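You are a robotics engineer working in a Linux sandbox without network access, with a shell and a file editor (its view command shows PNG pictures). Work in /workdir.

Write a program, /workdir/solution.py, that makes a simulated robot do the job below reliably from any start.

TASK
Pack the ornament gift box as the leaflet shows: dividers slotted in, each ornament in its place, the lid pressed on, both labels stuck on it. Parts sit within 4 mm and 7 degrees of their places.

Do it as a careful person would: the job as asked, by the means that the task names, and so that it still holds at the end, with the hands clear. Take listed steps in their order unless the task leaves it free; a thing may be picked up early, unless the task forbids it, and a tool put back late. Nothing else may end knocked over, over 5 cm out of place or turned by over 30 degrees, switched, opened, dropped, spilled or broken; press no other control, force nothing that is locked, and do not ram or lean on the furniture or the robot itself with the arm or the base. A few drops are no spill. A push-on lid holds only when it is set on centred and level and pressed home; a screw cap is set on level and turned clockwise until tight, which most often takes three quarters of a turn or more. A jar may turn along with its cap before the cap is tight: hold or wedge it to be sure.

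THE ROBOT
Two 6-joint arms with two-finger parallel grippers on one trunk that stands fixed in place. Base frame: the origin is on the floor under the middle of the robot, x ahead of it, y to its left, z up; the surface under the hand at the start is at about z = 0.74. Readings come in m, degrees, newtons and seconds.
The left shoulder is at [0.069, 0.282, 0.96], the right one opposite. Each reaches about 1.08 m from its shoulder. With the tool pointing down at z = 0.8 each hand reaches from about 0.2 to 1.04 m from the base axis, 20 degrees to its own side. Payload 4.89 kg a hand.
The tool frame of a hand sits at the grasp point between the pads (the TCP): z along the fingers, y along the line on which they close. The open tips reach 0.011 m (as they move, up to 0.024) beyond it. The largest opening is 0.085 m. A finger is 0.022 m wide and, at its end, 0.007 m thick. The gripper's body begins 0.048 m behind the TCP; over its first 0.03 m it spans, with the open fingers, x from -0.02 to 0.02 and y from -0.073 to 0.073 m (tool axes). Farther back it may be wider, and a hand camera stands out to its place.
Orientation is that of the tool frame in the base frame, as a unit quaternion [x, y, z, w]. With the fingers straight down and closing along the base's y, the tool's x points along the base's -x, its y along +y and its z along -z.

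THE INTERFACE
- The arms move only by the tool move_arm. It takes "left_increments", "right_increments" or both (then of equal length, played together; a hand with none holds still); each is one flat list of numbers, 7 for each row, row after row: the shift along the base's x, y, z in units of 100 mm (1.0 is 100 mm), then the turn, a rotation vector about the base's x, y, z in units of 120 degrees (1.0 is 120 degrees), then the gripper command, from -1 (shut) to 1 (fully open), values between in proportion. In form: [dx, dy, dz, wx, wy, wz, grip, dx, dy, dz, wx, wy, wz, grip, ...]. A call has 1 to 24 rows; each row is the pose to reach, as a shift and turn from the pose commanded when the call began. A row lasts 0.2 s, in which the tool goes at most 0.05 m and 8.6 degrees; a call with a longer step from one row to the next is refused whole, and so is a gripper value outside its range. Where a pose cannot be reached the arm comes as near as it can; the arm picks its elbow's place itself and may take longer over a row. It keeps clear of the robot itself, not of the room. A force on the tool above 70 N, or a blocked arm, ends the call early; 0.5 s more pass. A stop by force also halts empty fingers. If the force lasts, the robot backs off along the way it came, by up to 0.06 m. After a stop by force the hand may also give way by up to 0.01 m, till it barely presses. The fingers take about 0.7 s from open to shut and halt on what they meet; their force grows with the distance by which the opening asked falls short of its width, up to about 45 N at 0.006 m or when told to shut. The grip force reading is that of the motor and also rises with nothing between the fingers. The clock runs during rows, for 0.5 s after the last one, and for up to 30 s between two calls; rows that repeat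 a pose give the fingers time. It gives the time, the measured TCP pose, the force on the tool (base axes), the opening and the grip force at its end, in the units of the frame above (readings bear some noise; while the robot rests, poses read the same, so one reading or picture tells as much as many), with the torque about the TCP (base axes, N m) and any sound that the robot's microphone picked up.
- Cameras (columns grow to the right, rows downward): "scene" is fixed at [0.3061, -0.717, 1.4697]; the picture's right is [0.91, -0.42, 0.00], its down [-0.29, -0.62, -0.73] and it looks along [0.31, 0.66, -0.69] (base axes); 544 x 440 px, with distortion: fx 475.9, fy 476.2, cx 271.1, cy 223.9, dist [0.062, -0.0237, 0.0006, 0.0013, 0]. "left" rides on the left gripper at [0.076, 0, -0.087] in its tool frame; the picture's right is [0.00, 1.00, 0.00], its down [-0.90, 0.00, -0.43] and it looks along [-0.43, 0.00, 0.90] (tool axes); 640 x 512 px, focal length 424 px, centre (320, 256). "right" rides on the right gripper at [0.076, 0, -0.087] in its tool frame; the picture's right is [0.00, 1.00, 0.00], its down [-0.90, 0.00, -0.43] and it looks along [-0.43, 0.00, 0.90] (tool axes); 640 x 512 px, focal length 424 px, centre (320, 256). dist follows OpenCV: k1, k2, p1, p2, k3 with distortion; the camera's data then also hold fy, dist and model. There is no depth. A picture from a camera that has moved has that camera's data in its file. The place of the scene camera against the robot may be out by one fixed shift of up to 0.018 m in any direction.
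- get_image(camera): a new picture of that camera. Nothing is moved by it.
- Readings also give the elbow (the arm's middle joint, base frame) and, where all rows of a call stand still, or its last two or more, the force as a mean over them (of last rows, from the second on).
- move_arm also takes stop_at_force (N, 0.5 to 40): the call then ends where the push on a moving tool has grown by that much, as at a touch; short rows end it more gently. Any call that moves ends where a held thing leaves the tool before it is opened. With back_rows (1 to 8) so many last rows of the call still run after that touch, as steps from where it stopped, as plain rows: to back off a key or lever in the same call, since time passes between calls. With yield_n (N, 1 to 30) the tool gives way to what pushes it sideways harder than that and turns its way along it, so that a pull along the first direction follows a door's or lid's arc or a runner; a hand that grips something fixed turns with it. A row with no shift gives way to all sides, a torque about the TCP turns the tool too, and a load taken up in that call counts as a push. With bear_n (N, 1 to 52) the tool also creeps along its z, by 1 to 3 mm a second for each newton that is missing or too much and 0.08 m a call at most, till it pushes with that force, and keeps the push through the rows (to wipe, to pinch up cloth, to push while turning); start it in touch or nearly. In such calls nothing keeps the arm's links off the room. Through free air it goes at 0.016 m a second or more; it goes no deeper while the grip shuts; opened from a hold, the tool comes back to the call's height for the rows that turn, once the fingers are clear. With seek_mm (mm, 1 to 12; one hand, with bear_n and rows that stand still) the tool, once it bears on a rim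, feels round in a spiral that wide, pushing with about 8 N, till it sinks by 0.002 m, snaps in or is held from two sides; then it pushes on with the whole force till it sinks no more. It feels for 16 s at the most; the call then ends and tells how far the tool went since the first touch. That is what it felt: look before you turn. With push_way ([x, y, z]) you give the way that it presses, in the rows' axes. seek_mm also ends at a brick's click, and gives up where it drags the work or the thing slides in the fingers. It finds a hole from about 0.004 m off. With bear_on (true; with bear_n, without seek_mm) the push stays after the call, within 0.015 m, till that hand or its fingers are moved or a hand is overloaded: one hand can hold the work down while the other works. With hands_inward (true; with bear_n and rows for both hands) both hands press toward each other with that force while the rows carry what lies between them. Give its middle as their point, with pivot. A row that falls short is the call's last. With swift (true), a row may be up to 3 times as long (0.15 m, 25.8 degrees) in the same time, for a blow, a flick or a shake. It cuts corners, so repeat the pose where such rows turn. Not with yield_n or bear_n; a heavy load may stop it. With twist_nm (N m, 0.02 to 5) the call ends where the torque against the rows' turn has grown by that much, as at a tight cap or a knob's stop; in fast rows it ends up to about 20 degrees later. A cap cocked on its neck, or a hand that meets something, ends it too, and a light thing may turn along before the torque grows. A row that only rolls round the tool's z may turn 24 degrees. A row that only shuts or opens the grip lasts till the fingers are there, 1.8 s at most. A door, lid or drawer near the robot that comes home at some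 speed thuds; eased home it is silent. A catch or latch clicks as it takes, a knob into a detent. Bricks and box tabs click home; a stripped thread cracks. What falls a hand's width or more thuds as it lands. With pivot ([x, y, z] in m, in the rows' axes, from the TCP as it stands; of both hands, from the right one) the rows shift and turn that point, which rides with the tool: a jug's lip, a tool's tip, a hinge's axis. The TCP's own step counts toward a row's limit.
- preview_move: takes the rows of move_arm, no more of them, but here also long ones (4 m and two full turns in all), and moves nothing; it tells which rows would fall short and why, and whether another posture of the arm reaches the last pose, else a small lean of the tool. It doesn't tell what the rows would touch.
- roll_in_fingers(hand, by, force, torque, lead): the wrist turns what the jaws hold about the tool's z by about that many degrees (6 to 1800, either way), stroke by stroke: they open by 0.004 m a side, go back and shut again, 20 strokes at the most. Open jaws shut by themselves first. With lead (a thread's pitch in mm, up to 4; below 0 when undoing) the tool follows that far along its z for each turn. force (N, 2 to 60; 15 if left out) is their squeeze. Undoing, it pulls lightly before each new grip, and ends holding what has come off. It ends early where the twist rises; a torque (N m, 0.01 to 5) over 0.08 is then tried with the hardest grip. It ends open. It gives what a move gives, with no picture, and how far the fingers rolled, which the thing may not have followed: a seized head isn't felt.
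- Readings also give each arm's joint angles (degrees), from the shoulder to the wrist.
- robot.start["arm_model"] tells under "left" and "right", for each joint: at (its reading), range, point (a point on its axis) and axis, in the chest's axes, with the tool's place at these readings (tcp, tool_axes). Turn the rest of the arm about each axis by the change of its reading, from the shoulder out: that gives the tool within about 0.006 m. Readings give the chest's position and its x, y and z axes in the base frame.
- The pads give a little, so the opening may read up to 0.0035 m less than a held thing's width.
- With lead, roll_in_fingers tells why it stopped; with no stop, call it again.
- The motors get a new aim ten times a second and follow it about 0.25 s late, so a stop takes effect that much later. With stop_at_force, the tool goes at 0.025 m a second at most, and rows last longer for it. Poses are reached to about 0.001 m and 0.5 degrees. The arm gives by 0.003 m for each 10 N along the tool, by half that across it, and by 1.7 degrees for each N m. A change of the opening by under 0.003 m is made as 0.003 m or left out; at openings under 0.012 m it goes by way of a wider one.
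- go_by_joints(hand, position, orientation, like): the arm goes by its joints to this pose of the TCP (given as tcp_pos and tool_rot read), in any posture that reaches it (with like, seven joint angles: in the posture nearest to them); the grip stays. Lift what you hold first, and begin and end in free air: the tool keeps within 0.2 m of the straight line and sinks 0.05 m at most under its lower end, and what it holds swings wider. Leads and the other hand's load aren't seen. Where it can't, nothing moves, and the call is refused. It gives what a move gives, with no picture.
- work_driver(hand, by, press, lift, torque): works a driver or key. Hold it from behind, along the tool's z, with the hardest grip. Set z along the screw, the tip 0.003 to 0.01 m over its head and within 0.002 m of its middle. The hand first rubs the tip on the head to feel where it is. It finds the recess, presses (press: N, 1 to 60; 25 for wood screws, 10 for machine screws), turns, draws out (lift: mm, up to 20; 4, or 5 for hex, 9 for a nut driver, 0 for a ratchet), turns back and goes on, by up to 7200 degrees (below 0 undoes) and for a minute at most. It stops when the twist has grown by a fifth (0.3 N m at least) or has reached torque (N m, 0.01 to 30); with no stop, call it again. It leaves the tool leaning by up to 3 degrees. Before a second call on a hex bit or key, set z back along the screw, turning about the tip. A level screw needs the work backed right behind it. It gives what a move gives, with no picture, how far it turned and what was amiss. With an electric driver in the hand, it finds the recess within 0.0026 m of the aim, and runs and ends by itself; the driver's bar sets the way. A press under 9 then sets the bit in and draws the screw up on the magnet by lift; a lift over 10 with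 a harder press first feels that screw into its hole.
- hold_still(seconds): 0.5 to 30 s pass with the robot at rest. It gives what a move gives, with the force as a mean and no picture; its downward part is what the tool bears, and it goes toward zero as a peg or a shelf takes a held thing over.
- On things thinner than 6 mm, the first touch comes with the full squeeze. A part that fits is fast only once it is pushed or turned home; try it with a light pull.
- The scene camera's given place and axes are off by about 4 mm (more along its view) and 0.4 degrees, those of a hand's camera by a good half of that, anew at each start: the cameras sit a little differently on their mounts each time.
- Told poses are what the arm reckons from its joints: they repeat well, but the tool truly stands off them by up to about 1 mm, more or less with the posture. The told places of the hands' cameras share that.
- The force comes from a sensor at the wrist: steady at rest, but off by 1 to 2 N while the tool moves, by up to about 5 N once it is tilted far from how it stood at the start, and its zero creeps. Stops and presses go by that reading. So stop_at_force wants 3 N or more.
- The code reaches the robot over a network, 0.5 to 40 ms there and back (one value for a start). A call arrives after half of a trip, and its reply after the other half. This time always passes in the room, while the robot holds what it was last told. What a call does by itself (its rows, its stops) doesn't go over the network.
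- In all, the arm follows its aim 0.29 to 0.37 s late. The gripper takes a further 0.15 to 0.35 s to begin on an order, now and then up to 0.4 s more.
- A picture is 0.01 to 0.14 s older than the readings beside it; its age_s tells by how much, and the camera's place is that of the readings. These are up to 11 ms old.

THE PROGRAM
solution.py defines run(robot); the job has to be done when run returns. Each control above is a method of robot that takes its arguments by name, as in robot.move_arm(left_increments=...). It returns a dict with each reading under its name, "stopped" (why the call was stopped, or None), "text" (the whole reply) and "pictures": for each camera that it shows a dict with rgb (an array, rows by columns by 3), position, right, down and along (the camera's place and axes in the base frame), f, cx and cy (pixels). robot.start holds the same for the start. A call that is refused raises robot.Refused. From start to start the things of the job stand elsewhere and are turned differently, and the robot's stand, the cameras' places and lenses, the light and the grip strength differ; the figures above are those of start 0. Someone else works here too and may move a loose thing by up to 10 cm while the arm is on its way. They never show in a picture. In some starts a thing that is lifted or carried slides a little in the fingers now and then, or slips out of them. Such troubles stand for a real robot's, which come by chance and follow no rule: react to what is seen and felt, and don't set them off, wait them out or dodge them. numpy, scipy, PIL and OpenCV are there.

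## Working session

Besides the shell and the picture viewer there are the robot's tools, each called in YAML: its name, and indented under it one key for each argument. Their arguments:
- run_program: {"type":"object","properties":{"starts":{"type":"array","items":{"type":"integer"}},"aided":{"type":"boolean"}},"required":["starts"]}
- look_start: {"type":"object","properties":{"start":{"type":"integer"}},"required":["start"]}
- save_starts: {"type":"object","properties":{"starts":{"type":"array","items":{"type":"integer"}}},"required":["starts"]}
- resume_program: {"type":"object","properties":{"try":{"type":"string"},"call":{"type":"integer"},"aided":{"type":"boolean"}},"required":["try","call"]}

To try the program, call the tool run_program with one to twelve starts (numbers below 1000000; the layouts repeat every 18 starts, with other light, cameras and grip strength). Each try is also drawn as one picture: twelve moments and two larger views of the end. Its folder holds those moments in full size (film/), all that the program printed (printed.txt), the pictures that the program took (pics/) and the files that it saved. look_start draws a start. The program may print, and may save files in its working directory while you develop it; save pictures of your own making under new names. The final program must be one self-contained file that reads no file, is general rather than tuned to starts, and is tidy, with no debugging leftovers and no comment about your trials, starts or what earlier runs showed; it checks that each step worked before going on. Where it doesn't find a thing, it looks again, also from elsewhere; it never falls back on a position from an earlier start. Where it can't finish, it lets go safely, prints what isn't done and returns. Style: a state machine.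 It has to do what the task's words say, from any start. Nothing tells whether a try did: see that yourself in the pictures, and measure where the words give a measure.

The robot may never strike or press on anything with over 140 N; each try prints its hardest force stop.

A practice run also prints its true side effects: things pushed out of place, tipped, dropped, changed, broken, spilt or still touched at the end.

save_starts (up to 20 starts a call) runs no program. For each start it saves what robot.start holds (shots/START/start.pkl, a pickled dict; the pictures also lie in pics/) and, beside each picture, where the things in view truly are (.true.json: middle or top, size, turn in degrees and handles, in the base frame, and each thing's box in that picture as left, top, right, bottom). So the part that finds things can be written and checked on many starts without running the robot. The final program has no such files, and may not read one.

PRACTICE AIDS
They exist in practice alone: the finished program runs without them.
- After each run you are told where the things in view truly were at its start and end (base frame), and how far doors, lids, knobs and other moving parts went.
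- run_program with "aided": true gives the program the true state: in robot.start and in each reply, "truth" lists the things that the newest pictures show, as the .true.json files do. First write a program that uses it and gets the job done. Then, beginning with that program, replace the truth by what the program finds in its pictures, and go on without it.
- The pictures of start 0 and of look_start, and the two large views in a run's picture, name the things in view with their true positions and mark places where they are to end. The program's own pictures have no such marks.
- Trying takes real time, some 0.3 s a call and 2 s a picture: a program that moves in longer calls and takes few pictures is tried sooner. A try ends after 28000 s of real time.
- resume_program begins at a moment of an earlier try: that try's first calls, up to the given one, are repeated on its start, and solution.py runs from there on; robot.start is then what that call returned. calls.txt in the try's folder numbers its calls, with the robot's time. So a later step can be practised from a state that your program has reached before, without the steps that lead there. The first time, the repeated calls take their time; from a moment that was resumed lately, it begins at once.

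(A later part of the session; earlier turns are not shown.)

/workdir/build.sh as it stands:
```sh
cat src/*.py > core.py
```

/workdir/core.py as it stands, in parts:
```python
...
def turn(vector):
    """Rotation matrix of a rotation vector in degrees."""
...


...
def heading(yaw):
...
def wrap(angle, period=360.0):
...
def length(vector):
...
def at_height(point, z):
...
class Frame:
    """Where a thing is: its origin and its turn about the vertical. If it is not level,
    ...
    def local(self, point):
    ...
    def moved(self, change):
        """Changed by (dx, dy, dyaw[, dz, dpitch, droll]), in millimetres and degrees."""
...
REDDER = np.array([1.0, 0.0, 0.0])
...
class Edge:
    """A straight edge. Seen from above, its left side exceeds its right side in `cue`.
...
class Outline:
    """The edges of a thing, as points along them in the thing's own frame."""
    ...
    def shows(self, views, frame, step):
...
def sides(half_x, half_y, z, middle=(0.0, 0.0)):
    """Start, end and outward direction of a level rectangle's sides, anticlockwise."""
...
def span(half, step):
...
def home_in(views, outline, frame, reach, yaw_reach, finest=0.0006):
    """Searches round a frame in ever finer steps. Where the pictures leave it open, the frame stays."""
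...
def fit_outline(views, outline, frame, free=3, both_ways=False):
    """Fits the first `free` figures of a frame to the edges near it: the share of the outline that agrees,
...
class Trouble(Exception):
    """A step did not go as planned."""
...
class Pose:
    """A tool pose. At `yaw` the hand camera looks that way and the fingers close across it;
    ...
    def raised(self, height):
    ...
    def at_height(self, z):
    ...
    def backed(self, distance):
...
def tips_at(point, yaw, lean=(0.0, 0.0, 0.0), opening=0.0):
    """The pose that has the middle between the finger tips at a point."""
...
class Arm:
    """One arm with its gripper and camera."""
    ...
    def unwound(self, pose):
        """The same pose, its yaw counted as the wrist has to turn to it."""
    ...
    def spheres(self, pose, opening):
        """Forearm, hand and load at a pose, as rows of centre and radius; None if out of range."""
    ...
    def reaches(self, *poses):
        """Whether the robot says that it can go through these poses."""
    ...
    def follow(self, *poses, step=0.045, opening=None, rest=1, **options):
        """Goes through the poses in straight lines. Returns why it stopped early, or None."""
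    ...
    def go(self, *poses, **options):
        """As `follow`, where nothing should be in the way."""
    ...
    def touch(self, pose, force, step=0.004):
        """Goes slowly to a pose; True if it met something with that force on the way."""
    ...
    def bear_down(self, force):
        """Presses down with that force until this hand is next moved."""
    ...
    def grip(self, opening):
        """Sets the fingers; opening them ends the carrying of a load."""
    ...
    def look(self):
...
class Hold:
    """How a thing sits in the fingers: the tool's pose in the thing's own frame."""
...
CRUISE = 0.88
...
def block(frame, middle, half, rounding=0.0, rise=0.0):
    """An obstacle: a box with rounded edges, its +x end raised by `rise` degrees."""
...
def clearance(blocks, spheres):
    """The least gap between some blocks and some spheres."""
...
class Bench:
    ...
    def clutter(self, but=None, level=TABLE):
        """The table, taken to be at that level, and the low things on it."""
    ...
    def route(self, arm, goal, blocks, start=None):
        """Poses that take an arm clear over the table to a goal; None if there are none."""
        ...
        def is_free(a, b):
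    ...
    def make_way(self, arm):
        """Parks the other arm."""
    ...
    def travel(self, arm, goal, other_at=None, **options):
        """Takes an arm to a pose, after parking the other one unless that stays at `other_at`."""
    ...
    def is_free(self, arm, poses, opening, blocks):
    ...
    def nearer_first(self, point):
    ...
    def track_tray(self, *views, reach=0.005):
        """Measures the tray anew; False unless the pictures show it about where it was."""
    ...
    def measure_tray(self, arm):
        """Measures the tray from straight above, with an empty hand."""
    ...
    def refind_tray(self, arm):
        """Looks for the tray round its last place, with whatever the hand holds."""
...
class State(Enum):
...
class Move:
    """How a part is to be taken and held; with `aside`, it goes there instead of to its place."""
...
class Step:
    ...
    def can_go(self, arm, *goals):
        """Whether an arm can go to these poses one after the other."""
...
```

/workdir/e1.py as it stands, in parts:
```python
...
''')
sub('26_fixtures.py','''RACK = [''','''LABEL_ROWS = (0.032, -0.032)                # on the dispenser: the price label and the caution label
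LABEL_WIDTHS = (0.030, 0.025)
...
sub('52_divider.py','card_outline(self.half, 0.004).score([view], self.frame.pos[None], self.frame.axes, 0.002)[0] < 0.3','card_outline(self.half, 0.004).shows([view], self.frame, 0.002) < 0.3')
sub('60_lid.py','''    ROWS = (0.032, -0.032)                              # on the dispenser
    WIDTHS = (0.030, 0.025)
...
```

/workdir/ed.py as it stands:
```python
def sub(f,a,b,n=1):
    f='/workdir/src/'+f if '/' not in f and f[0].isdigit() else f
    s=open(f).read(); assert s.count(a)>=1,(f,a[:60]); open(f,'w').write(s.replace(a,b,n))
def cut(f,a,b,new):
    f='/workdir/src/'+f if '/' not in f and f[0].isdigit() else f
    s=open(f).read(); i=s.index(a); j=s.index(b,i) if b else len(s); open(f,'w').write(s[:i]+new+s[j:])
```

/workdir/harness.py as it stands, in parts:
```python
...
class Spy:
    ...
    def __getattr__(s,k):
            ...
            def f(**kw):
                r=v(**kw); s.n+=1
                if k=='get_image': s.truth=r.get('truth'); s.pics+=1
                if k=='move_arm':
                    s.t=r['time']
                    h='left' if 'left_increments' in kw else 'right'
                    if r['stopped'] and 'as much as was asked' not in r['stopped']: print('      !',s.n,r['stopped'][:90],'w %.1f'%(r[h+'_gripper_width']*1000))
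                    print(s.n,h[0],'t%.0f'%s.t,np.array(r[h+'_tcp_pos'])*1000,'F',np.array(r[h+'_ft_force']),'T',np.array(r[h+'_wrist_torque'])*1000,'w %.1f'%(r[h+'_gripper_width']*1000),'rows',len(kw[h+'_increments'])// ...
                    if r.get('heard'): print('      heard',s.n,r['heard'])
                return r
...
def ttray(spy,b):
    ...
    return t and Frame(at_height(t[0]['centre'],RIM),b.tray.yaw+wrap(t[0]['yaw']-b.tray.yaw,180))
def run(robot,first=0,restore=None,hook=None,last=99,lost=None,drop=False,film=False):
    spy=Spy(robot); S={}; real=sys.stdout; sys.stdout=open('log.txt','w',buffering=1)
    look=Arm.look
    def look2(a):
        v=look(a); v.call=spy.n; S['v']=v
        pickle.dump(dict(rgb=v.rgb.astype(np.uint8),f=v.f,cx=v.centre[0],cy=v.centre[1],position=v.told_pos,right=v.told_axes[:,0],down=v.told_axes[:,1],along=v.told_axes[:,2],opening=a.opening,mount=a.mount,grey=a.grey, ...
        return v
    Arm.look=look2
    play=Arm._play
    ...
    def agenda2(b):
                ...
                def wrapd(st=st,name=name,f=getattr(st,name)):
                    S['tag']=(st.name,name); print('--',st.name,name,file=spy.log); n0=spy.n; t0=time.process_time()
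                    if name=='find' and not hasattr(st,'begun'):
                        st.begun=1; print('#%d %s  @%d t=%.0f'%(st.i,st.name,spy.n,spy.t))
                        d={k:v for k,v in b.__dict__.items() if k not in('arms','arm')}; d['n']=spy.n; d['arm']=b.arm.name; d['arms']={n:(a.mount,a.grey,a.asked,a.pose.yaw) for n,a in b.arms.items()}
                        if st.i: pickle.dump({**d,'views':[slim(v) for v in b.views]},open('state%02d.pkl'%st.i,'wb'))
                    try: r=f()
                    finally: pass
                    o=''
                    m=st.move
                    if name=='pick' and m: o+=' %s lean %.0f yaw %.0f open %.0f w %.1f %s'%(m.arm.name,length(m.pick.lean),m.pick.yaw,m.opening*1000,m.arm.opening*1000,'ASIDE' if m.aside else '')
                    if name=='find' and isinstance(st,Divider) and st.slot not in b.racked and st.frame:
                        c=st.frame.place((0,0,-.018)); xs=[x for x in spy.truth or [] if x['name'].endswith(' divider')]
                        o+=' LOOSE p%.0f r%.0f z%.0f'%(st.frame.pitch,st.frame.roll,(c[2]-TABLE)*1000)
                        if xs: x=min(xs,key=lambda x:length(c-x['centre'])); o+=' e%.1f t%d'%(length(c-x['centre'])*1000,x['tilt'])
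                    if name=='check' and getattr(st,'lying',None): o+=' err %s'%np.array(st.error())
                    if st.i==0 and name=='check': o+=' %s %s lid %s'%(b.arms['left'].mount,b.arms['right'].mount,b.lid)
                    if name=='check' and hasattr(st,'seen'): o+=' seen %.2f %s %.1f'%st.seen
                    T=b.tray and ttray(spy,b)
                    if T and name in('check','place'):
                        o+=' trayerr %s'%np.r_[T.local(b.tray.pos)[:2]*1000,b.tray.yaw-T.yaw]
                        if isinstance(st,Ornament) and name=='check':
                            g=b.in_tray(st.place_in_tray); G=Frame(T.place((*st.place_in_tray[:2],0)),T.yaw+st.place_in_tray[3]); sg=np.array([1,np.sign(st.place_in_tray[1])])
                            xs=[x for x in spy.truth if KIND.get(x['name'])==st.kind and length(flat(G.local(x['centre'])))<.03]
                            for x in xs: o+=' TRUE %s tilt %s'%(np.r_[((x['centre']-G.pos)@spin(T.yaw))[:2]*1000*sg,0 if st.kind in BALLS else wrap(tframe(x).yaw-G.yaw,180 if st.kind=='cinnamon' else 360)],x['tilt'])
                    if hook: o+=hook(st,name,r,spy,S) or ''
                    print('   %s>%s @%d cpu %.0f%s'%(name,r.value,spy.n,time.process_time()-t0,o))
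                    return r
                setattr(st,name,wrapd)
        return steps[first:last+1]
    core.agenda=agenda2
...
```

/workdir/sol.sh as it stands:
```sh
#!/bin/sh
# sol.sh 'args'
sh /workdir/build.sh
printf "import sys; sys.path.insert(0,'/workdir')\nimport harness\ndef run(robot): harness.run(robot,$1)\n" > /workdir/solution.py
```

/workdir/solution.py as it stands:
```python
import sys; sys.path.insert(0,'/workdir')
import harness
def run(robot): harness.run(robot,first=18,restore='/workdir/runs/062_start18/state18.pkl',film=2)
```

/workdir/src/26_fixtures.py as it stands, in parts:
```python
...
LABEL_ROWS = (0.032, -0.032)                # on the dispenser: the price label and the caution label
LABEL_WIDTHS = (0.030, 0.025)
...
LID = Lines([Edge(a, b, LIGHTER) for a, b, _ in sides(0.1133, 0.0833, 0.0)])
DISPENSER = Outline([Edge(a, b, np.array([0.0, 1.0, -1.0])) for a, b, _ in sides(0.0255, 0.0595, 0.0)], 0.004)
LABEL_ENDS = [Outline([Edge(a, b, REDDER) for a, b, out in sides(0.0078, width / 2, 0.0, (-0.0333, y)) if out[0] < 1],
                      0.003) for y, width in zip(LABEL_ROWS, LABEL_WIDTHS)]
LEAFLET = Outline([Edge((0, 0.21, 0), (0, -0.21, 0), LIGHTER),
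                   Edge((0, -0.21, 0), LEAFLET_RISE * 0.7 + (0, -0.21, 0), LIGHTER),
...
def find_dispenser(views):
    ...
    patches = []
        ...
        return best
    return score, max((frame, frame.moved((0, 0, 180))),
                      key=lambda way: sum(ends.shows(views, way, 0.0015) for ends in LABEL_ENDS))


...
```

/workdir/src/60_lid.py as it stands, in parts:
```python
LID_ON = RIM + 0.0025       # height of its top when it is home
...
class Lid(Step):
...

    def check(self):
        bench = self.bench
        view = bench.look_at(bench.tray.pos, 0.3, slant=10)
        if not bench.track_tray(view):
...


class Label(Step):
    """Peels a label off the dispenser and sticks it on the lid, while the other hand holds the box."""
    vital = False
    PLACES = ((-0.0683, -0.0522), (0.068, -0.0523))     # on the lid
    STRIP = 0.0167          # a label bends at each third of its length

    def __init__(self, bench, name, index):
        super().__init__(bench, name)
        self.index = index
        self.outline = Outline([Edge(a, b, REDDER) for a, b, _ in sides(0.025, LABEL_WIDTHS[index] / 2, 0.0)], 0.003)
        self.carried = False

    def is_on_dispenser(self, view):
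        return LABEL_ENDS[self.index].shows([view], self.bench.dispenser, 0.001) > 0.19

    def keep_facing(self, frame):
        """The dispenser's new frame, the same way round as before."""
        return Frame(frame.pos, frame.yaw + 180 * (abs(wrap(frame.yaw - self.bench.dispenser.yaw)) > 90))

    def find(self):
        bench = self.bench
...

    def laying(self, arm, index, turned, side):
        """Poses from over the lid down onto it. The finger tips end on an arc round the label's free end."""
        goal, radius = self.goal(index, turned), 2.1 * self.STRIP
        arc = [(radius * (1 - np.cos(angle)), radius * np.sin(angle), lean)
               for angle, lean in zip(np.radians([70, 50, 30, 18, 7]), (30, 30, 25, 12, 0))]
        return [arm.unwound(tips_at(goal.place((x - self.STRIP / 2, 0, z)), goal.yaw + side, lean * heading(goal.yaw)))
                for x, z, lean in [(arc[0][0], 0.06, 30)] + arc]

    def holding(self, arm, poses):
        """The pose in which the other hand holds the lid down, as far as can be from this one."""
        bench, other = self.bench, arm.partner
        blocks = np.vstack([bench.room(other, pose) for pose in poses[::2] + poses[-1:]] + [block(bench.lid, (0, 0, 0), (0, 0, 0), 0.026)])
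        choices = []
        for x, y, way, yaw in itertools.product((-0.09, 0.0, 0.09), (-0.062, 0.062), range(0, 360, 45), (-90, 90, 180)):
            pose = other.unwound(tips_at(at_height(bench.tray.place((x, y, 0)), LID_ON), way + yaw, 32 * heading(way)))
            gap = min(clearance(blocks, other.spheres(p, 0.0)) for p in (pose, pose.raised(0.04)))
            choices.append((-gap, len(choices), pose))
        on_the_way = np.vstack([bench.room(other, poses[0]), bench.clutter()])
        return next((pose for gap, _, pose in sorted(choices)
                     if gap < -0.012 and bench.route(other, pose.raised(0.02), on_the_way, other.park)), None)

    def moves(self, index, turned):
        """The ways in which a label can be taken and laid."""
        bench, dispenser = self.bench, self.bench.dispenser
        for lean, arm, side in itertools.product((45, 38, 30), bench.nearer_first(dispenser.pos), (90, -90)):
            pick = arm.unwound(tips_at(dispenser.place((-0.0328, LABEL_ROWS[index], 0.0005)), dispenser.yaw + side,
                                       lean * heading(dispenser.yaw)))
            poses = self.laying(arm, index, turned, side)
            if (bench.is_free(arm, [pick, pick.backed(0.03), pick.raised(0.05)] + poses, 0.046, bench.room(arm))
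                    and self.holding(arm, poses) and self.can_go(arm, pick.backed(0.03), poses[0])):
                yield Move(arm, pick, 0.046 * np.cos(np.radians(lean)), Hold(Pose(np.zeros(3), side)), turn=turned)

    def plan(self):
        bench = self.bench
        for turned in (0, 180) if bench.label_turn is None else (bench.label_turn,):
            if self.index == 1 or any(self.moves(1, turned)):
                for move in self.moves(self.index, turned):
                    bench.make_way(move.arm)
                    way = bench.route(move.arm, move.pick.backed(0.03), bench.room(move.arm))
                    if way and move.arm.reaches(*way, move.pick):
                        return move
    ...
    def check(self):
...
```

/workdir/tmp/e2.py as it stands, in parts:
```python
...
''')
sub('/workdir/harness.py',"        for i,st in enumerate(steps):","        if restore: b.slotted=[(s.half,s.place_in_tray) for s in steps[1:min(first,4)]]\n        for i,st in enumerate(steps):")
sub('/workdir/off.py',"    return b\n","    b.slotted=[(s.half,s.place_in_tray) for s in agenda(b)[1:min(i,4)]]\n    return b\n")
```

```bash
cd /workdir && python3 - <<'E'
from ed import *
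sub('harness.py',"""                if k=='move_arm':
                    s.t=""","""                if k=='preview_move' and 'every row is in reach' not in r['text']: print('      preview',s.n,r['text'][:330].replace('\\n',' '))
                if k=='move_arm':
                    s.t=""")
sub('26_fixtures.py','''LABEL_ENDS = [Outline([Edge(a, b, REDDER) for a, b, out in sides(0.0078, width / 2, 0.0, (-0.0333, y)) if out[0] < 1],
                      0.003) for y, width in zip(LABEL_ROWS, LABEL_WIDTHS)]
''','''LABEL_ENDS = [[Edge(a, b, REDDER) for a, b, out in sides(0.0112, width / 2, 0.0, (-0.0384, y)) if out[0] < 1]
              for y, width in zip(LABEL_ROWS, LABEL_WIDTHS)]
''')
sub('26_fixtures.py','''DISPENSER = Outline([Edge(a, b, np.array([0.0, 1.0, -1.0])) for a, b, _ in sides(0.0255, 0.0595, 0.0)], 0.004)
''','''DISPENSER_EDGES = [Edge(a, b, np.array([0.0, 1.0, -1.0])) for a, b, _ in sides(0.0255, 0.0595, 0.0)]
DISPENSER = Outline(DISPENSER_EDGES, 0.004)
''')
sub('26_fixtures.py','''    return score, max((frame, frame.moved((0, 0, 180))),
                      key=lambda way: sum(ends.shows(views, way, 0.0015) for ends in LABEL_ENDS))
''','''    ends = Outline(LABEL_ENDS[0] + LABEL_ENDS[1], 0.003)
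    return score, max((frame, frame.moved((0, 0, 180))), key=lambda way: ends.shows(views, way, 0.0015))
''')
cut('60_lid.py','class Label(Step):','    def keep_facing','''class Label(Step):
    """Peels a label off the dispenser and sticks it on the lid, while the other hand holds the box."""
    vital = False
    PLACES = ((-0.0683, -0.0522), (0.068, -0.0523))     # on the lid
    FOLD = -0.0083          # where a label bends in front of the fingers
    FLAP = 0.033            # from there to its free end
    STUB = 0.005            # from there to the finger tips

    def __init__(self, bench, name, index):
        super().__init__(bench, name)
        self.index = index
        self.outline = Outline([Edge(a, b, REDDER) for a, b, _ in sides(0.025, LABEL_WIDTHS[index] / 2, 0.0)], 0.003)
        self.end = Outline(LABEL_ENDS[index], 0.002)
        self.on_dispenser = Outline(LABEL_ENDS[index] + DISPENSER_EDGES, 0.003)
        self.carried = False

    def is_on_dispenser(self, view):
        return self.end.shows([view], self.bench.dispenser, 0.001) > 0.3

''')
cut('60_lid.py','    def laying(self','    def check(self):\n        bench = self.bench\n        if bench.label_turn','''    def laying(self, arm, index, turned, side):
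        """Poses from over the lid down onto it. The label's free end comes straight down on its place
        and stays there while the fingers go round it."""
        goal, poses = self.goal(index, turned), []
        for angle, lean in ((60, 30), (45, 30), (30, 25), (15, 12), (0, 0)):
            fold = goal.place(np.array([self.FOLD + self.FLAP, 0, 0]) + turn([0, angle, 0]) @ (-self.FLAP, 0, 0))
            poses.append(arm.unwound(tips_at(fold, goal.yaw + side, lean * heading(goal.yaw)).backed(self.STUB)))
        return [poses[0].raised(0.025)] + poses

    def holding(self, arm, poses):
        """The pose in which the other hand holds the lid down, clear of this one."""
        bench, other = self.bench, arm.partner
        blocks = np.vstack([bench.room(other, pose) for pose in poses[::2] + poses[-1:]] + [bench.clutter()[:2]]
                           + [block(bench.lid, (0, 0, 0), (0, 0, 0), 0.026)])
        on_the_way = np.vstack([bench.room(other, poses[0]), bench.clutter()])
        for lean in (30, 48):
            choices = []
            for x, y, way, yaw in itertools.product(span(0.095, 0.095), (-0.065, 0.065), range(0, 360, 45), (-90, 90, 180)):
                spot = at_height(bench.tray.place((x, y, 0)), LID_ON)
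                pose = other.unwound(tips_at(spot, way + yaw, lean * heading(way)))
                gap = min(clearance(blocks, other.spheres(p, 0.0)) for p in (pose, pose.raised(0.04)))
                choices.append((-gap, len(choices), pose))
            for gap, _, pose in sorted(choices)[:12]:
                if gap < -0.012 and bench.route(other, pose.raised(0.02), on_the_way, other.park):
                    return pose
        return None

    def pinch(self, arm, index, side, lean):
        """The pose in which the fingers close on a label's end."""
        dispenser = self.bench.dispenser
        return arm.unwound(tips_at(dispenser.place((-0.0328, LABEL_ROWS[index], 0.0005)), dispenser.yaw + side,
                                   lean * heading(dispenser.yaw)))

    def find_move(self, index, turned):
        """A way in which a label can be taken and laid, starting with both arms parked; None if there is none."""
        bench = self.bench
        for arm, side in itertools.product(bench.nearer_first(bench.dispenser.pos), (90, -90)):
            poses, room = self.laying(arm, index, turned, side), bench.room(arm)
            if not (bench.is_free(arm, poses, 0.046, room) and self.holding(arm, poses)):
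                continue
            for lean in (45, 38, 30):
                pick, opening = self.pinch(arm, index, side, lean), 0.046 * np.cos(np.radians(lean))
                way = bench.route(arm, pick.backed(0.03), room)
                if (way and bench.is_free(arm, [pick, pick.backed(0.03), pick.raised(0.05)], opening,
                                          np.vstack([room, bench.clutter()[2:]]))
                        and self.can_go(arm, pick.backed(0.03), poses[0]) and arm.reaches(*way, pick)):
                    return Move(arm, pick, opening, Hold(Pose(np.zeros(3), side)), turn=turned)
        return None

    def plan(self):
        """The first label settles which way round both go on: so that the arms can do both."""
        bench = self.bench
        for arm in (bench.arm.partner, bench.arm):
            bench.make_way(arm)
        options = [[self.find_move(index, turned) for index in range(self.index, 2)]
                   for turned in ((0, 180) if bench.label_turn is None else (bench.label_turn,))]
        move = max(options, key=lambda moves: sum(100 + length(move.pick.lean) for move in moves if move))[0]
        if move is None:
            raise Trouble("no arm can take it")
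        return move

    def pick(self):
        bench = self.bench
        self.move = move = self.plan()
        arm = move.arm
        bench.measure_tray(arm)
        bench.travel(arm, move.pick.backed(0.03), opening=move.opening, rest=2)
        view = arm.look()
        score, frame = home_in([view], self.on_dispenser, bench.dispenser, 0.004, 0.0)
        if score < 0.3:
            return State.FIND
        bench.dispenser = fit_outline([view], self.on_dispenser, frame, free=2)[1]
        move.pick = self.pinch(arm, self.index, move.hold.tool.yaw, length(move.pick.lean))
        arm.go(move.pick.backed(0.025), rest=0)
        if arm.touch(move.pick, 5):
            raise Trouble("the fingers met something on the way to it")
        arm.grip(0.0)
        arm.go(move.pick.raised(0.05), step=0.005)
        if self.is_on_dispenser(arm.look()):
            raise Trouble("it did not come off the dispenser")
        self.carried, bench.label_turn = True, move.turn
        return State.PLACE

    def place(self):
        bench, move, arm = self.bench, self.move, self.move.arm
        other, side = arm.partner, move.hold.tool.yaw
        bench.travel(arm, self.laying(arm, self.index, move.turn, side)[0], rest=2)
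        measured = bench.tray
        if bench.track_tray(arm.look()) and length(bench.tray.pos - measured.pos) < 0.0045:
            bench.tray = measured
        else:
            bench.refind_tray(arm)
        poses, goal = self.laying(arm, self.index, move.turn, side), self.goal(self.index, move.turn)
        holding = self.holding(arm, poses)
        if holding is None:
            raise Trouble("the other hand cannot hold the box")
        bench.travel(arm, poses[0])
        bench.travel(other, holding.raised(0.02), arm.pose, opening=0.0, rest=3)
        if not other.touch(holding.raised(-0.01), 5):
            raise Trouble("the other hand did not meet the lid")
        other.bear_down(12)
        bench.arm = arm
        arm.go(poses[1].raised(0.006), step=0.01, rest=0)
        arm.go(*poses[1:], step=0.003)
        self.carried = False
        for opening in (0.0, 0.011, 0.022, 0.034):
            at_fold = arm.unwound(tips_at(goal.place((self.FOLD - opening / 2, 0, 0)), goal.yaw + side, opening=opening))
            if opening:
                arm.follow(at_fold.raised(0.002), opening=opening, step=0.003, rest=3)
            if opening < 0.02:
                arm.touch(at_fold.raised(-0.008), 10, step=0.002)
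                arm.follow(at_fold.raised(0.002), step=0.003)
        arm.go(arm.pose.raised(0.02), step=0.003)
        for opening in (0.027, 0.0):
            pressing = arm.unwound(tips_at(goal.pos, goal.yaw + side, opening=opening))
            arm.go(pressing.raised(0.012), opening=opening, rest=4)
            arm.touch(pressing.raised(-0.008), 10, step=0.002)
            arm.go(pressing.raised(0.012), step=0.003, rest=0)
        arm.go(arm.pose.at_height(CRUISE))
        other.go(holding.raised(0.03), step=0.004)
        return State.CHECK

''')
E
sh build.sh; cat > t_lm.py <<'E'
from off import *
import sys,time
Arm.reaches=lambda *a:True
for R in sys.argv[1:]:
    if not os.path.exists(R+'/state17.pkl') if (os:=__import__('os')) else 0: continue
    b=bench(R,17); b.arm=b.arms['right']; o=R[5:]+' tray %s %d disp %s %d'%(b.tray.pos[:2],b.tray.yaw,b.dispenser.pos[:2],b.dispenser.yaw); t=time.time()
    st=Label(b,'x',0)
    for turned in (0,180):
        o+=' |'
        for idx in (0,1):
            m=st.find_move(idx,turned)
            o+=' '+('%s%d/%d'%(m.arm.name[0],length(m.pick.lean)+.1,length(st.holding(m.arm,st.laying(m.arm,idx,turned,m.hold.tool.yaw)).lean)+.1) if m else '--')
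    print(o,'%.0fs'%(time.time()-t),flush=True)
E
python3 t_lm.py runs/062_* runs/061_* runs/052_*
```

```text
062_start18 tray [ 0.678 -0.025] 86 disp [ 0.509 -0.189] 18 | r45/30 r38/30 | r45/48 r38/30 8s
062_start24 tray [ 0.626 -0.045] 168 disp [ 0.662 -0.26 ] 26 | r45/30 r45/48 | r45/30 r45/30 5s
062_start25 tray [0.662 0.023] 89 disp [ 0.535 -0.228] 357 | r45/30 r45/30 | l45/30 r45/30 7s
062_start29 tray [ 0.421 -0.063] 175 disp [ 0.48  -0.282] 7 | l45/30 l45/30 | l45/30 -- 10s
062_start30 tray [ 0.558 -0.071] 82 disp [ 0.538 -0.282] 8 | r38/30 r30/30 | l45/30 r30/30 6s
062_start31 tray [0.612 0.005] 77 disp [ 0.659 -0.209] 323 | r38/30 r45/30 | r38/48 r45/30 6s
062_start32 tray [ 0.61  -0.063] 109 disp [ 0.643 -0.305] 18 | r45/30 r45/48 | l45/30 r45/30 12s
061_start17 tray [ 0.576 -0.001] 166 disp [ 0.572 -0.191] -10 | r45/30 r45/48 | r45/30 r45/30 5s
061_start3 tray [ 0.428 -0.065] 93 disp [ 0.516 -0.274] 27 | r30/30 r30/30 | r30/30 r30/30 5s
061_start9 tray [ 0.576 -0.052] 1 disp [ 0.622 -0.283] -37 | r45/30 r45/30 | r45/30 r45/48 6s
052_start1 tray [ 0.713 -0.039] 88 disp [ 0.6   -0.266] -15 | r45/30 r45/30 | l45/30 r45/30 7s
052_start2 tray [0.457 0.022] 174 disp [ 0.506 -0.268] 12 | r30/30 l45/30 | r30/30 l45/48 9s
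052_start4 tray [ 0.564 -0.005] 46 disp [ 0.729 -0.333] -30 | r45/30 r45/30 | r45/30 r45/30 6s
052_start5 tray [ 0.644 -0.031] 127 disp [ 0.753 -0.284] -20 | r45/30 r45/48 | r45/30 r45/30 9s
052_start8 tray [ 0.66  -0.015] 3 disp [ 0.562 -0.19 ] 39 | r45/30 r45/30 | l45/30 r45/48 7s
```

```bash
cd /workdir && python3 - <<'E'
from ed import *
sub('harness.py','drop=False,film=False):','drop=False,film=False,only=None):')
sub('harness.py','        return steps[first:last+1]','        return [steps[i] for i in only] if only else steps[first:last+1]')
sub('harness.py',"""                    T=b.tray and ttray(spy,b)
""","""                    if name=='check' and isinstance(st,Label):
                        lid=[x for x in spy.truth or [] if 'lid' in x['name']]; lab=[x for x in spy.truth or [] if ('price','caution')[st.index] in x['name']]
                        if lid and lab:
                            g=st.goal(st.index,b.label_turn); L=Frame(np.array(lid[0]['centre'],float),g.yaw+wrap(lid[0]['yaw']-g.yaw,180))
                            o+=' LAB %s'%np.r_[(L.local(lab[0]['centre'])[:2]-st.PLACES[st.index])*1000,wrap(lab[0]['yaw']-L.yaw,180)]
                    T=b.tray and ttray(spy,b)
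""")
E
sh sol.sh "only=(0,16,17,18)"
```

```text
(no output)
```

run_program:
  starts: [18,24,29,30,31,32,3,2]
  aided: true

```text
start 18: the program ran to its end; ended at 340 s after 161 calls; force stops 0; side effects: none; picture: runs/065_start18/film.png
truly, at the start (base frame, m): large kraft tray middle [0.674, -0.017, 0.762], turned -93.0 degrees; long divider middle [0.795, -0.017, 0.764], turned -89.0 degrees; short divider middle [0.829, -0.016, 0.764], turned -89.0 degrees; short divider middle [0.863, -0.015, 0.764], turned -89.0 degrees; red bauble middle [0.613, 0.172, 0.764], turned 70.0 degrees; red bauble middle [0.479, 0.311, 0.76], turned 46.0 degrees; gold bauble middle [0.717, 0.26, 0.764], turned -2.0 degrees; gold bauble middle [0.827, 0.187, 0.764], turned -169.0 degrees; red yarn ball middle [0.83, 0.093, 0.756], turned 101.0 degrees; red yarn ball middle [0.407, 0.286, 0.756], turned -175.0 degrees; gilded pine cone middle [0.731, 0.325, 0.759], turned -180.0 degrees; gilded pine cone middle [0.732, 0.205, 0.759], turned 0.0 degrees; berry sprig middle [0.717, 0.413, 0.757], turned 57.0 degrees; cinnamon bundle middle [0.845, 0.329, 0.756], turned -90.0 degrees; berry sprig middle [0.509, 0.053, 0.754], turned 179.0 degrees; cinnamon bundle middle [1.006, 0.342, 0.752], turned -86.0 degrees
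truly, at the end (base frame, m): large kraft tray middle [0.673, -0.016, 0.762], turned -93.0 degrees; long divider middle [0.795, -0.017, 0.764], turned -89.0 degrees; short divider middle [0.829, -0.016, 0.764], turned -89.0 degrees; short divider middle [0.863, -0.015, 0.764], turned -89.0 degrees; red bauble middle [0.613, 0.172, 0.764], turned 70.0 degrees; red bauble middle [0.479, 0.311, 0.76], turned 46.0 degrees; gold bauble middle [0.717, 0.26, 0.764], turned -2.0 degrees; gold bauble middle [0.827, 0.187, 0.764], turned -169.0 degrees; red yarn ball middle [0.83, 0.093, 0.756], turned 101.0 degrees; red yarn ball middle [0.407, 0.286, 0.756], turned -175.0 degrees; gilded pine cone middle [0.731, 0.325, 0.759], turned -180.0 degrees; gilded pine cone middle [0.732, 0.205, 0.759], turned 0.0 degrees; berry sprig middle [0.717, 0.413, 0.757], turned 57.0 degrees; cinnamon bundle middle [0.845, 0.329, 0.756], turned -90.0 degrees; berry sprig middle [0.509, 0.053, 0.754], turned 179.0 degrees; cinnamon bundle middle [1.006, 0.342, 0.752], turned -86.0 degrees
Not done: the price label (it seems to be 10 mm and 0 degrees off its place); the caution label (it seems to be 10 mm and 0 degrees off its place)
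calls 161 pics 35 t 339.7

start 24: the program ran to its end; ended at 342 s after 154 calls; force stops 0; side effects: none; picture: runs/065_start24/film.png
truly, at the start (base frame, m): large kraft tray middle [0.63, -0.041, 0.762], turned -10.0 degrees; long divider middle [0.838, -0.016, 0.764], turned -90.0 degrees; short divider middle [0.872, -0.016, 0.764], turned -90.0 degrees; short divider middle [0.906, -0.016, 0.764], turned -90.0 degrees; red bauble middle [0.571, 0.378, 0.76], turned 68.0 degrees; red bauble middle [0.657, 0.098, 0.76], turned 83.0 degrees; gold bauble middle [0.706, 0.23, 0.764], turned -105.0 degrees; gold bauble middle [0.502, 0.184, 0.76], turned -94.0 degrees; red yarn ball middle [0.761, 0.09, 0.756], turned -51.0 degrees; red yarn ball middle [0.559, 0.272, 0.756], turned -1.0 degrees; gilded pine cone middle [0.773, 0.32, 0.759], turned 180.0 degrees; gilded pine cone middle [0.773, 0.2, 0.759], turned 0.0 degrees; berry sprig middle [0.858, 0.456, 0.754], turned -62.0 degrees; cinnamon bundle middle [0.842, 0.33, 0.756], turned -92.0 degrees; berry sprig middle [0.828, 0.198, 0.758], turned 0.0 degrees; cinnamon bundle middle [0.993, 0.295, 0.752], turned 132.0 degrees
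truly, at the end (base frame, m): large kraft tray middle [0.63, -0.042, 0.762], turned -10.0 degrees; long divider middle [0.838, -0.016, 0.764], turned -90.0 degrees; short divider middle [0.872, -0.016, 0.764], turned -90.0 degrees; short divider middle [0.906, -0.016, 0.764], turned -90.0 degrees; red bauble middle [0.571, 0.378, 0.76], turned 68.0 degrees; red bauble middle [0.657, 0.098, 0.76], turned 83.0 degrees; gold bauble middle [0.706, 0.23, 0.764], turned -105.0 degrees; gold bauble middle [0.502, 0.184, 0.76], turned -94.0 degrees; red yarn ball middle [0.761, 0.09, 0.756], turned -51.0 degrees; red yarn ball middle [0.559, 0.272, 0.756], turned -1.0 degrees; gilded pine cone middle [0.773, 0.32, 0.759], turned 180.0 degrees; gilded pine cone middle [0.773, 0.2, 0.759], turned 0.0 degrees; berry sprig middle [0.858, 0.456, 0.754], turned -62.0 degrees; cinnamon bundle middle [0.842, 0.33, 0.756], turned -92.0 degrees; berry sprig middle [0.828, 0.198, 0.758], turned 0.0 degrees; cinnamon bundle middle [0.993, 0.295, 0.752], turned 132.0 degrees
The box is packed.
calls 154 pics 32 t 341.8

start 29: the program ran to its end; ended at 211 s after 99 calls; force stops 0; side effects: none; picture: runs/065_start29/film.png
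truly, at the start (base frame, m): large kraft tray middle [0.426, -0.063, 0.762], turned 175.0 degrees; long divider middle [0.667, -0.069, 0.764], turned -70.0 degrees; short divider middle [0.699, -0.058, 0.764], turned -70.0 degrees; short divider middle [0.731, -0.046, 0.764], turned -70.0 degrees; red bauble middle [0.413, 0.112, 0.76], turned -166.0 degrees; red bauble middle [0.532, 0.163, 0.764], turned -172.0 degrees; gold bauble middle [0.514, 0.446, 0.76], turned -75.0 degrees; gold bauble middle [0.353, 0.32, 0.76], turned 82.0 degrees; red yarn ball middle [0.532, 0.071, 0.756], turned 90.0 degrees; red yarn ball middle [0.354, 0.173, 0.756], turned -77.0 degrees; gilded pine cone middle [0.623, 0.32, 0.759], turned 180.0 degrees; gilded pine cone middle [0.623, 0.2, 0.759], turned 0.0 degrees; berry sprig middle [0.678, 0.324, 0.758], turned 0.0 degrees; cinnamon bundle middle [0.764, 0.305, 0.756], turned -137.0 degrees; berry sprig middle [0.622, 0.07, 0.754], turned -92.0 degrees; cinnamon bundle middle [0.742, 0.162, 0.756], turned 122.0 degrees
truly, at the end (base frame, m): large kraft tray middle [0.431, -0.059, 0.762], turned 176.0 degrees; long divider middle [0.667, -0.069, 0.764], turned -70.0 degrees; short divider middle [0.699, -0.058, 0.764], turned -70.0 degrees; short divider middle [0.731, -0.046, 0.764], turned -70.0 degrees; red bauble middle [0.413, 0.112, 0.76], turned -166.0 degrees; red bauble middle [0.532, 0.163, 0.764], turned -172.0 degrees; gold bauble middle [0.353, 0.32, 0.76], turned 82.0 degrees; red yarn ball middle [0.532, 0.071, 0.756], turned 90.0 degrees; red yarn ball middle [0.354, 0.173, 0.756], turned -77.0 degrees; gilded pine cone middle [0.623, 0.32, 0.759], turned 180.0 degrees; gilded pine cone middle [0.623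, 0.2, 0.759], turned 0.0 degrees; berry sprig middle [0.622, 0.07, 0.754], turned -92.0 degrees; cinnamon bundle middle [0.742, 0.162, 0.756], turned 122.0 degrees; striped price label middle [0.45, -0.254, 0.78], turned 7.0 degrees; plain caution label middle [0.457, -0.318, 0.78], turned 7.0 degrees; clear rosette lid middle [0.614, -0.249, 0.766], turned 103.0 degrees
Not done: the lid (it caught on the tray's rim); the price label; the caution label
calls 99 pics 29 t 211.4

start 30: the program ran to its end; ended at 335 s after 166 calls; force stops 0; side effects: none; picture: runs/065_start30/film.png
truly, at the start (base frame, m): large kraft tray middle [0.553, -0.073, 0.762], turned 82.0 degrees; long divider middle [0.753, -0.077, 0.764], turned -57.0 degrees; short divider middle [0.781, -0.059, 0.764], turned -57.0 degrees; short divider middle [0.81, -0.04, 0.764], turned -57.0 degrees; red bauble middle [0.799, 0.216, 0.764], turned -15.0 degrees; red bauble middle [0.663, 0.16, 0.764], turned -114.0 degrees; gold bauble middle [0.492, 0.35, 0.76], turned 162.0 degrees; gold bauble middle [0.689, 0.097, 0.76], turned 99.0 degrees; red yarn ball middle [0.627, 0.083, 0.756], turned -54.0 degrees; red yarn ball middle [0.512, 0.086, 0.756], turned 105.0 degrees; gilded pine cone middle [0.723, 0.32, 0.759], turned 180.0 degrees; gilded pine cone middle [0.723, 0.2, 0.759], turned 0.0 degrees; berry sprig middle [0.821, 0.439, 0.754], turned -106.0 degrees; cinnamon bundle middle [0.933, 0.231, 0.752], turned -3.0 degrees; berry sprig middle [0.815, 0.142, 0.758], turned 103.0 degrees; cinnamon bundle middle [0.953, 0.317, 0.752], turned 2.0 degrees
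truly, at the end (base frame, m): large kraft tray middle [0.552, -0.074, 0.762], turned 82.0 degrees; long divider middle [0.753, -0.077, 0.764], turned -57.0 degrees; short divider middle [0.781, -0.059, 0.764], turned -57.0 degrees; short divider middle [0.81, -0.04, 0.764], turned -57.0 degrees; red bauble middle [0.799, 0.216, 0.764], turned -15.0 degrees; red bauble middle [0.663, 0.16, 0.764], turned -114.0 degrees; gold bauble middle [0.689, 0.097, 0.76], turned 99.0 degrees; red yarn ball middle [0.627, 0.083, 0.756], turned -54.0 degrees; red yarn ball middle [0.512, 0.086, 0.756], turned 105.0 degrees; gilded pine cone middle [0.723, 0.32, 0.759], turned 180.0 degrees; gilded pine cone middle [0.723, 0.2, 0.759], turned 0.0 degrees; berry sprig middle [0.821, 0.439, 0.754], turned -106.0 degrees; cinnamon bundle middle [0.933, 0.231, 0.752], turned -3.0 degrees; berry sprig middle [0.815, 0.142, 0.758], turned 103.0 degrees; cinnamon bundle middle [0.953, 0.317, 0.752], turned 2.0 degrees; striped price label middle [0.51, 0.002, 0.786], turned -98.0 degrees
Not done: the caution label (it seems to be 6 mm and 2 degrees off its place)
calls 166 pics 34 t 335.5

start 31: the program ran to its end; ended at 321 s after 154 calls; force stops 0; side effects: none; picture: runs/065_start31/film.png
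truly, at the start (base frame, m): large kraft tray middle [0.621, 0.005, 0.762], turned 77.0 degrees; long divider middle [0.78, 0.03, 0.764], turned -106.0 degrees; short divider middle [0.813, 0.02, 0.764], turned -106.0 degrees; short divider middle [0.846, 0.011, 0.764], turned -106.0 degrees; red bauble middle [0.659, 0.482, 0.764], turned 12.0 degrees; red bauble middle [0.482, 0.218, 0.76], turned -92.0 degrees; gold bauble middle [0.718, 0.179, 0.76], turned -129.0 degrees; gold bauble middle [0.736, 0.472, 0.764], turned -173.0 degrees; red yarn ball middle [0.573, 0.517, 0.756], turned 41.0 degrees; red yarn ball middle [0.635, 0.344, 0.76], turned -179.0 degrees; gilded pine cone middle [0.773, 0.42, 0.759], turned 180.0 degrees; gilded pine cone middle [0.773, 0.3, 0.759], turned 0.0 degrees; berry sprig middle [0.615, 0.176, 0.754], turned 77.0 degrees; cinnamon bundle middle [0.953, 0.466, 0.754], turned -21.0 degrees; berry sprig middle [0.869, 0.265, 0.758], turned 57.0 degrees; cinnamon bundle middle [0.982, 0.365, 0.752], turned -119.0 degrees
truly, at the end (base frame, m): large kraft tray middle [0.62, 0.005, 0.762], turned 76.0 degrees; long divider middle [0.78, 0.03, 0.764], turned -106.0 degrees; short divider middle [0.813, 0.02, 0.764], turned -106.0 degrees; short divider middle [0.846, 0.011, 0.764], turned -106.0 degrees; red bauble middle [0.659, 0.482, 0.764], turned 12.0 degrees; red bauble middle [0.482, 0.218, 0.76], turned -92.0 degrees; gold bauble middle [0.718, 0.179, 0.76], turned -129.0 degrees; gold bauble middle [0.736, 0.472, 0.764], turned -173.0 degrees; red yarn ball middle [0.573, 0.517, 0.756], turned 41.0 degrees; red yarn ball middle [0.635, 0.344, 0.76], turned -179.0 degrees; gilded pine cone middle [0.773, 0.42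, 0.759], turned 180.0 degrees; gilded pine cone middle [0.773, 0.3, 0.759], turned 0.0 degrees; berry sprig middle [0.615, 0.176, 0.754], turned 77.0 degrees; cinnamon bundle middle [0.953, 0.466, 0.754], turned -21.0 degrees; berry sprig middle [0.869, 0.265, 0.758], turned 57.0 degrees; cinnamon bundle middle [0.982, 0.365, 0.752], turned -119.0 degrees
The box is packed.
calls 154 pics 32 t 321.2

start 32: the program ran to its end; ended at 347 s after 158 calls; force stops 0; side effects: none; picture: runs/065_start32/film.png
truly, at the start (base frame, m): large kraft tray middle [0.606, -0.061, 0.762], turned 110.0 degrees; long divider middle [0.848, -0.025, 0.764], turned -90.0 degrees; short divider middle [0.882, -0.025, 0.764], turned -90.0 degrees; short divider middle [0.916, -0.025, 0.764], turned -90.0 degrees; red bauble middle [0.422, 0.11, 0.76], turned -156.0 degrees; red bauble middle [0.691, 0.168, 0.764], turned 8.0 degrees; gold bauble middle [0.886, 0.089, 0.76], turned -74.0 degrees; gold bauble middle [0.641, 0.144, 0.764], turned -85.0 degrees; red yarn ball middle [0.638, 0.444, 0.756], turned 102.0 degrees; red yarn ball middle [0.53, 0.136, 0.756], turned -120.0 degrees; gilded pine cone middle [0.775, 0.319, 0.759], turned -178.0 degrees; gilded pine cone middle [0.779, 0.199, 0.759], turned 2.0 degrees; berry sprig middle [0.501, 0.316, 0.754], turned -98.0 degrees; cinnamon bundle middle [0.932, 0.36, 0.755], turned -24.0 degrees; berry sprig middle [0.793, 0.1, 0.757], turned 23.0 degrees; cinnamon bundle middle [0.892, 0.223, 0.756], turned -92.0 degrees
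truly, at the end (base frame, m): large kraft tray middle [0.604, -0.062, 0.762], turned 109.0 degrees; long divider middle [0.848, -0.025, 0.764], turned -90.0 degrees; short divider middle [0.882, -0.025, 0.764], turned -90.0 degrees; short divider middle [0.916, -0.025, 0.764], turned -90.0 degrees; red bauble middle [0.691, 0.168, 0.764], turned 8.0 degrees; gold bauble middle [0.886, 0.089, 0.76], turned -74.0 degrees; gold bauble middle [0.641, 0.144, 0.764], turned -85.0 degrees; red yarn ball middle [0.638, 0.444, 0.756], turned 102.0 degrees; red yarn ball middle [0.53, 0.136, 0.756], turned -120.0 degrees; gilded pine cone middle [0.775, 0.319, 0.759], turned -178.0 degrees; gilded pine cone middle [0.779, 0.199, 0.759], turned 2.0 degrees; berry sprig middle [0.501, 0.316, 0.754], turned -98.0 degrees; cinnamon bundle middle [0.932, 0.36, 0.755], turned -24.0 degrees; berry sprig middle [0.793, 0.1, 0.757], turned 23.0 degrees; cinnamon bundle middle [0.892, 0.223, 0.756], turned -92.0 degrees; striped price label middle [0.679, -0.118, 0.786], turned 109.0 degrees
Not done: the price label (it seems to be 10 mm and 0 degrees off its place)
calls 158 pics 34 t 347.0

start 3: the program ran to its end; ended at 222 s after 109 calls; force stops 0; side effects: none; picture: runs/065_start3/film.png
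truly, at the start (base frame, m): large kraft tray middle [0.437, -0.062, 0.762], turned 95.0 degrees; long divider middle [0.659, -0.07, 0.764], turned -90.0 degrees; short divider middle [0.693, -0.07, 0.764], turned -90.0 degrees; short divider middle [0.727, -0.07, 0.764], turned -90.0 degrees; red bauble middle [0.377, 0.151, 0.76], turned 170.0 degrees; red bauble middle [0.598, 0.032, 0.76], turned -106.0 degrees; gold bauble middle [0.73, 0.046, 0.76], turned -179.0 degrees; gold bauble middle [0.74, 0.16, 0.764], turned 3.0 degrees; red yarn ball middle [0.427, 0.336, 0.756], turned -38.0 degrees; red yarn ball middle [0.718, 0.253, 0.76], turned -147.0 degrees; gilded pine cone middle [0.623, 0.32, 0.759], turned 180.0 degrees; gilded pine cone middle [0.623, 0.2, 0.759], turned 0.0 degrees; berry sprig middle [0.654, 0.407, 0.757], turned -150.0 degrees; cinnamon bundle middle [0.79, 0.402, 0.754], turned 58.0 degrees; berry sprig middle [0.524, 0.389, 0.758], turned -22.0 degrees; cinnamon bundle middle [0.876, 0.25, 0.752], turned -34.0 degrees
truly, at the end (base frame, m): large kraft tray middle [0.437, -0.062, 0.762], turned 95.0 degrees; long divider middle [0.659, -0.07, 0.764], turned -90.0 degrees; short divider middle [0.693, -0.07, 0.764], turned -90.0 degrees; short divider middle [0.727, -0.07, 0.764], turned -90.0 degrees; red bauble middle [0.377, 0.151, 0.76], turned 170.0 degrees; red bauble middle [0.598, 0.032, 0.76], turned -106.0 degrees; gold bauble middle [0.73, 0.046, 0.76], turned -179.0 degrees; gold bauble middle [0.74, 0.16, 0.764], turned 3.0 degrees; red yarn ball middle [0.427, 0.336, 0.756], turned -38.0 degrees; red yarn ball middle [0.718, 0.253, 0.76], turned -147.0 degrees; gilded pine cone middle [0.623, 0.32, 0.759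], turned 180.0 degrees; gilded pine cone middle [0.623, 0.2, 0.759], turned 0.0 degrees; berry sprig middle [0.654, 0.407, 0.757], turned -150.0 degrees; cinnamon bundle middle [0.79, 0.402, 0.754], turned 58.0 degrees; berry sprig middle [0.524, 0.389, 0.758], turned -22.0 degrees; cinnamon bundle middle [0.876, 0.25, 0.752], turned -34.0 degrees
Not done: the lid (it caught on the tray's rim); the price label; the caution label
calls 109 pics 29 t 221.8

start 2: the program ran to its end; ended at 331 s after 155 calls; force stops 0; side effects: none; picture: runs/065_start2/film.png
truly, at the start (base frame, m): large kraft tray middle [0.46, 0.019, 0.762], turned 175.0 degrees; long divider middle [0.673, -0.016, 0.764], turned -73.0 degrees; short divider middle [0.705, -0.006, 0.764], turned -73.0 degrees; short divider middle [0.738, 0.003, 0.764], turned -73.0 degrees; red bauble middle [0.395, 0.298, 0.76], turned -24.0 degrees; red bauble middle [0.645, 0.492, 0.756], turned 125.0 degrees; gold bauble middle [0.338, 0.161, 0.76], turned -31.0 degrees; gold bauble middle [0.508, 0.212, 0.764], turned 23.0 degrees; red yarn ball middle [0.727, 0.388, 0.76], turned 85.0 degrees; red yarn ball middle [0.717, 0.463, 0.756], turned 27.0 degrees; gilded pine cone middle [0.623, 0.37, 0.759], turned 180.0 degrees; gilded pine cone middle [0.623, 0.25, 0.759], turned 0.0 degrees; berry sprig middle [0.812, 0.305, 0.754], turned -7.0 degrees; cinnamon bundle middle [0.437, 0.448, 0.752], turned -158.0 degrees; berry sprig middle [0.678, 0.248, 0.758], turned 0.0 degrees; cinnamon bundle middle [0.741, 0.188, 0.756], turned 81.0 degrees
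truly, at the end (base frame, m): large kraft tray middle [0.461, 0.019, 0.762], turned 175.0 degrees; long divider middle [0.673, -0.016, 0.764], turned -73.0 degrees; short divider middle [0.705, -0.006, 0.764], turned -73.0 degrees; short divider middle [0.738, 0.003, 0.764], turned -73.0 degrees; red bauble middle [0.395, 0.298, 0.76], turned -24.0 degrees; red bauble middle [0.645, 0.492, 0.756], turned 125.0 degrees; gold bauble middle [0.338, 0.161, 0.76], turned -31.0 degrees; gold bauble middle [0.508, 0.212, 0.764], turned 23.0 degrees; red yarn ball middle [0.727, 0.388, 0.76], turned 85.0 degrees; red yarn ball middle [0.717, 0.463, 0.756], turned 27.0 degrees; gilded pine cone middle [0.623, 0.37, 0.759], turned 180.0 degrees; gilded pine cone middle [0.623, 0.25, 0.759], turned 0.0 degrees; berry sprig middle [0.812, 0.305, 0.754], turned -7.0 degrees; cinnamon bundle middle [0.437, 0.448, 0.752], turned -158.0 degrees; berry sprig middle [0.678, 0.248, 0.758], turned 0.0 degrees; cinnamon bundle middle [0.741, 0.188, 0.756], turned 81.0 degrees
Not done: the caution label (it seems to be 9 mm and 0 degrees off its place)
calls 155 pics 32 t 331.5
```

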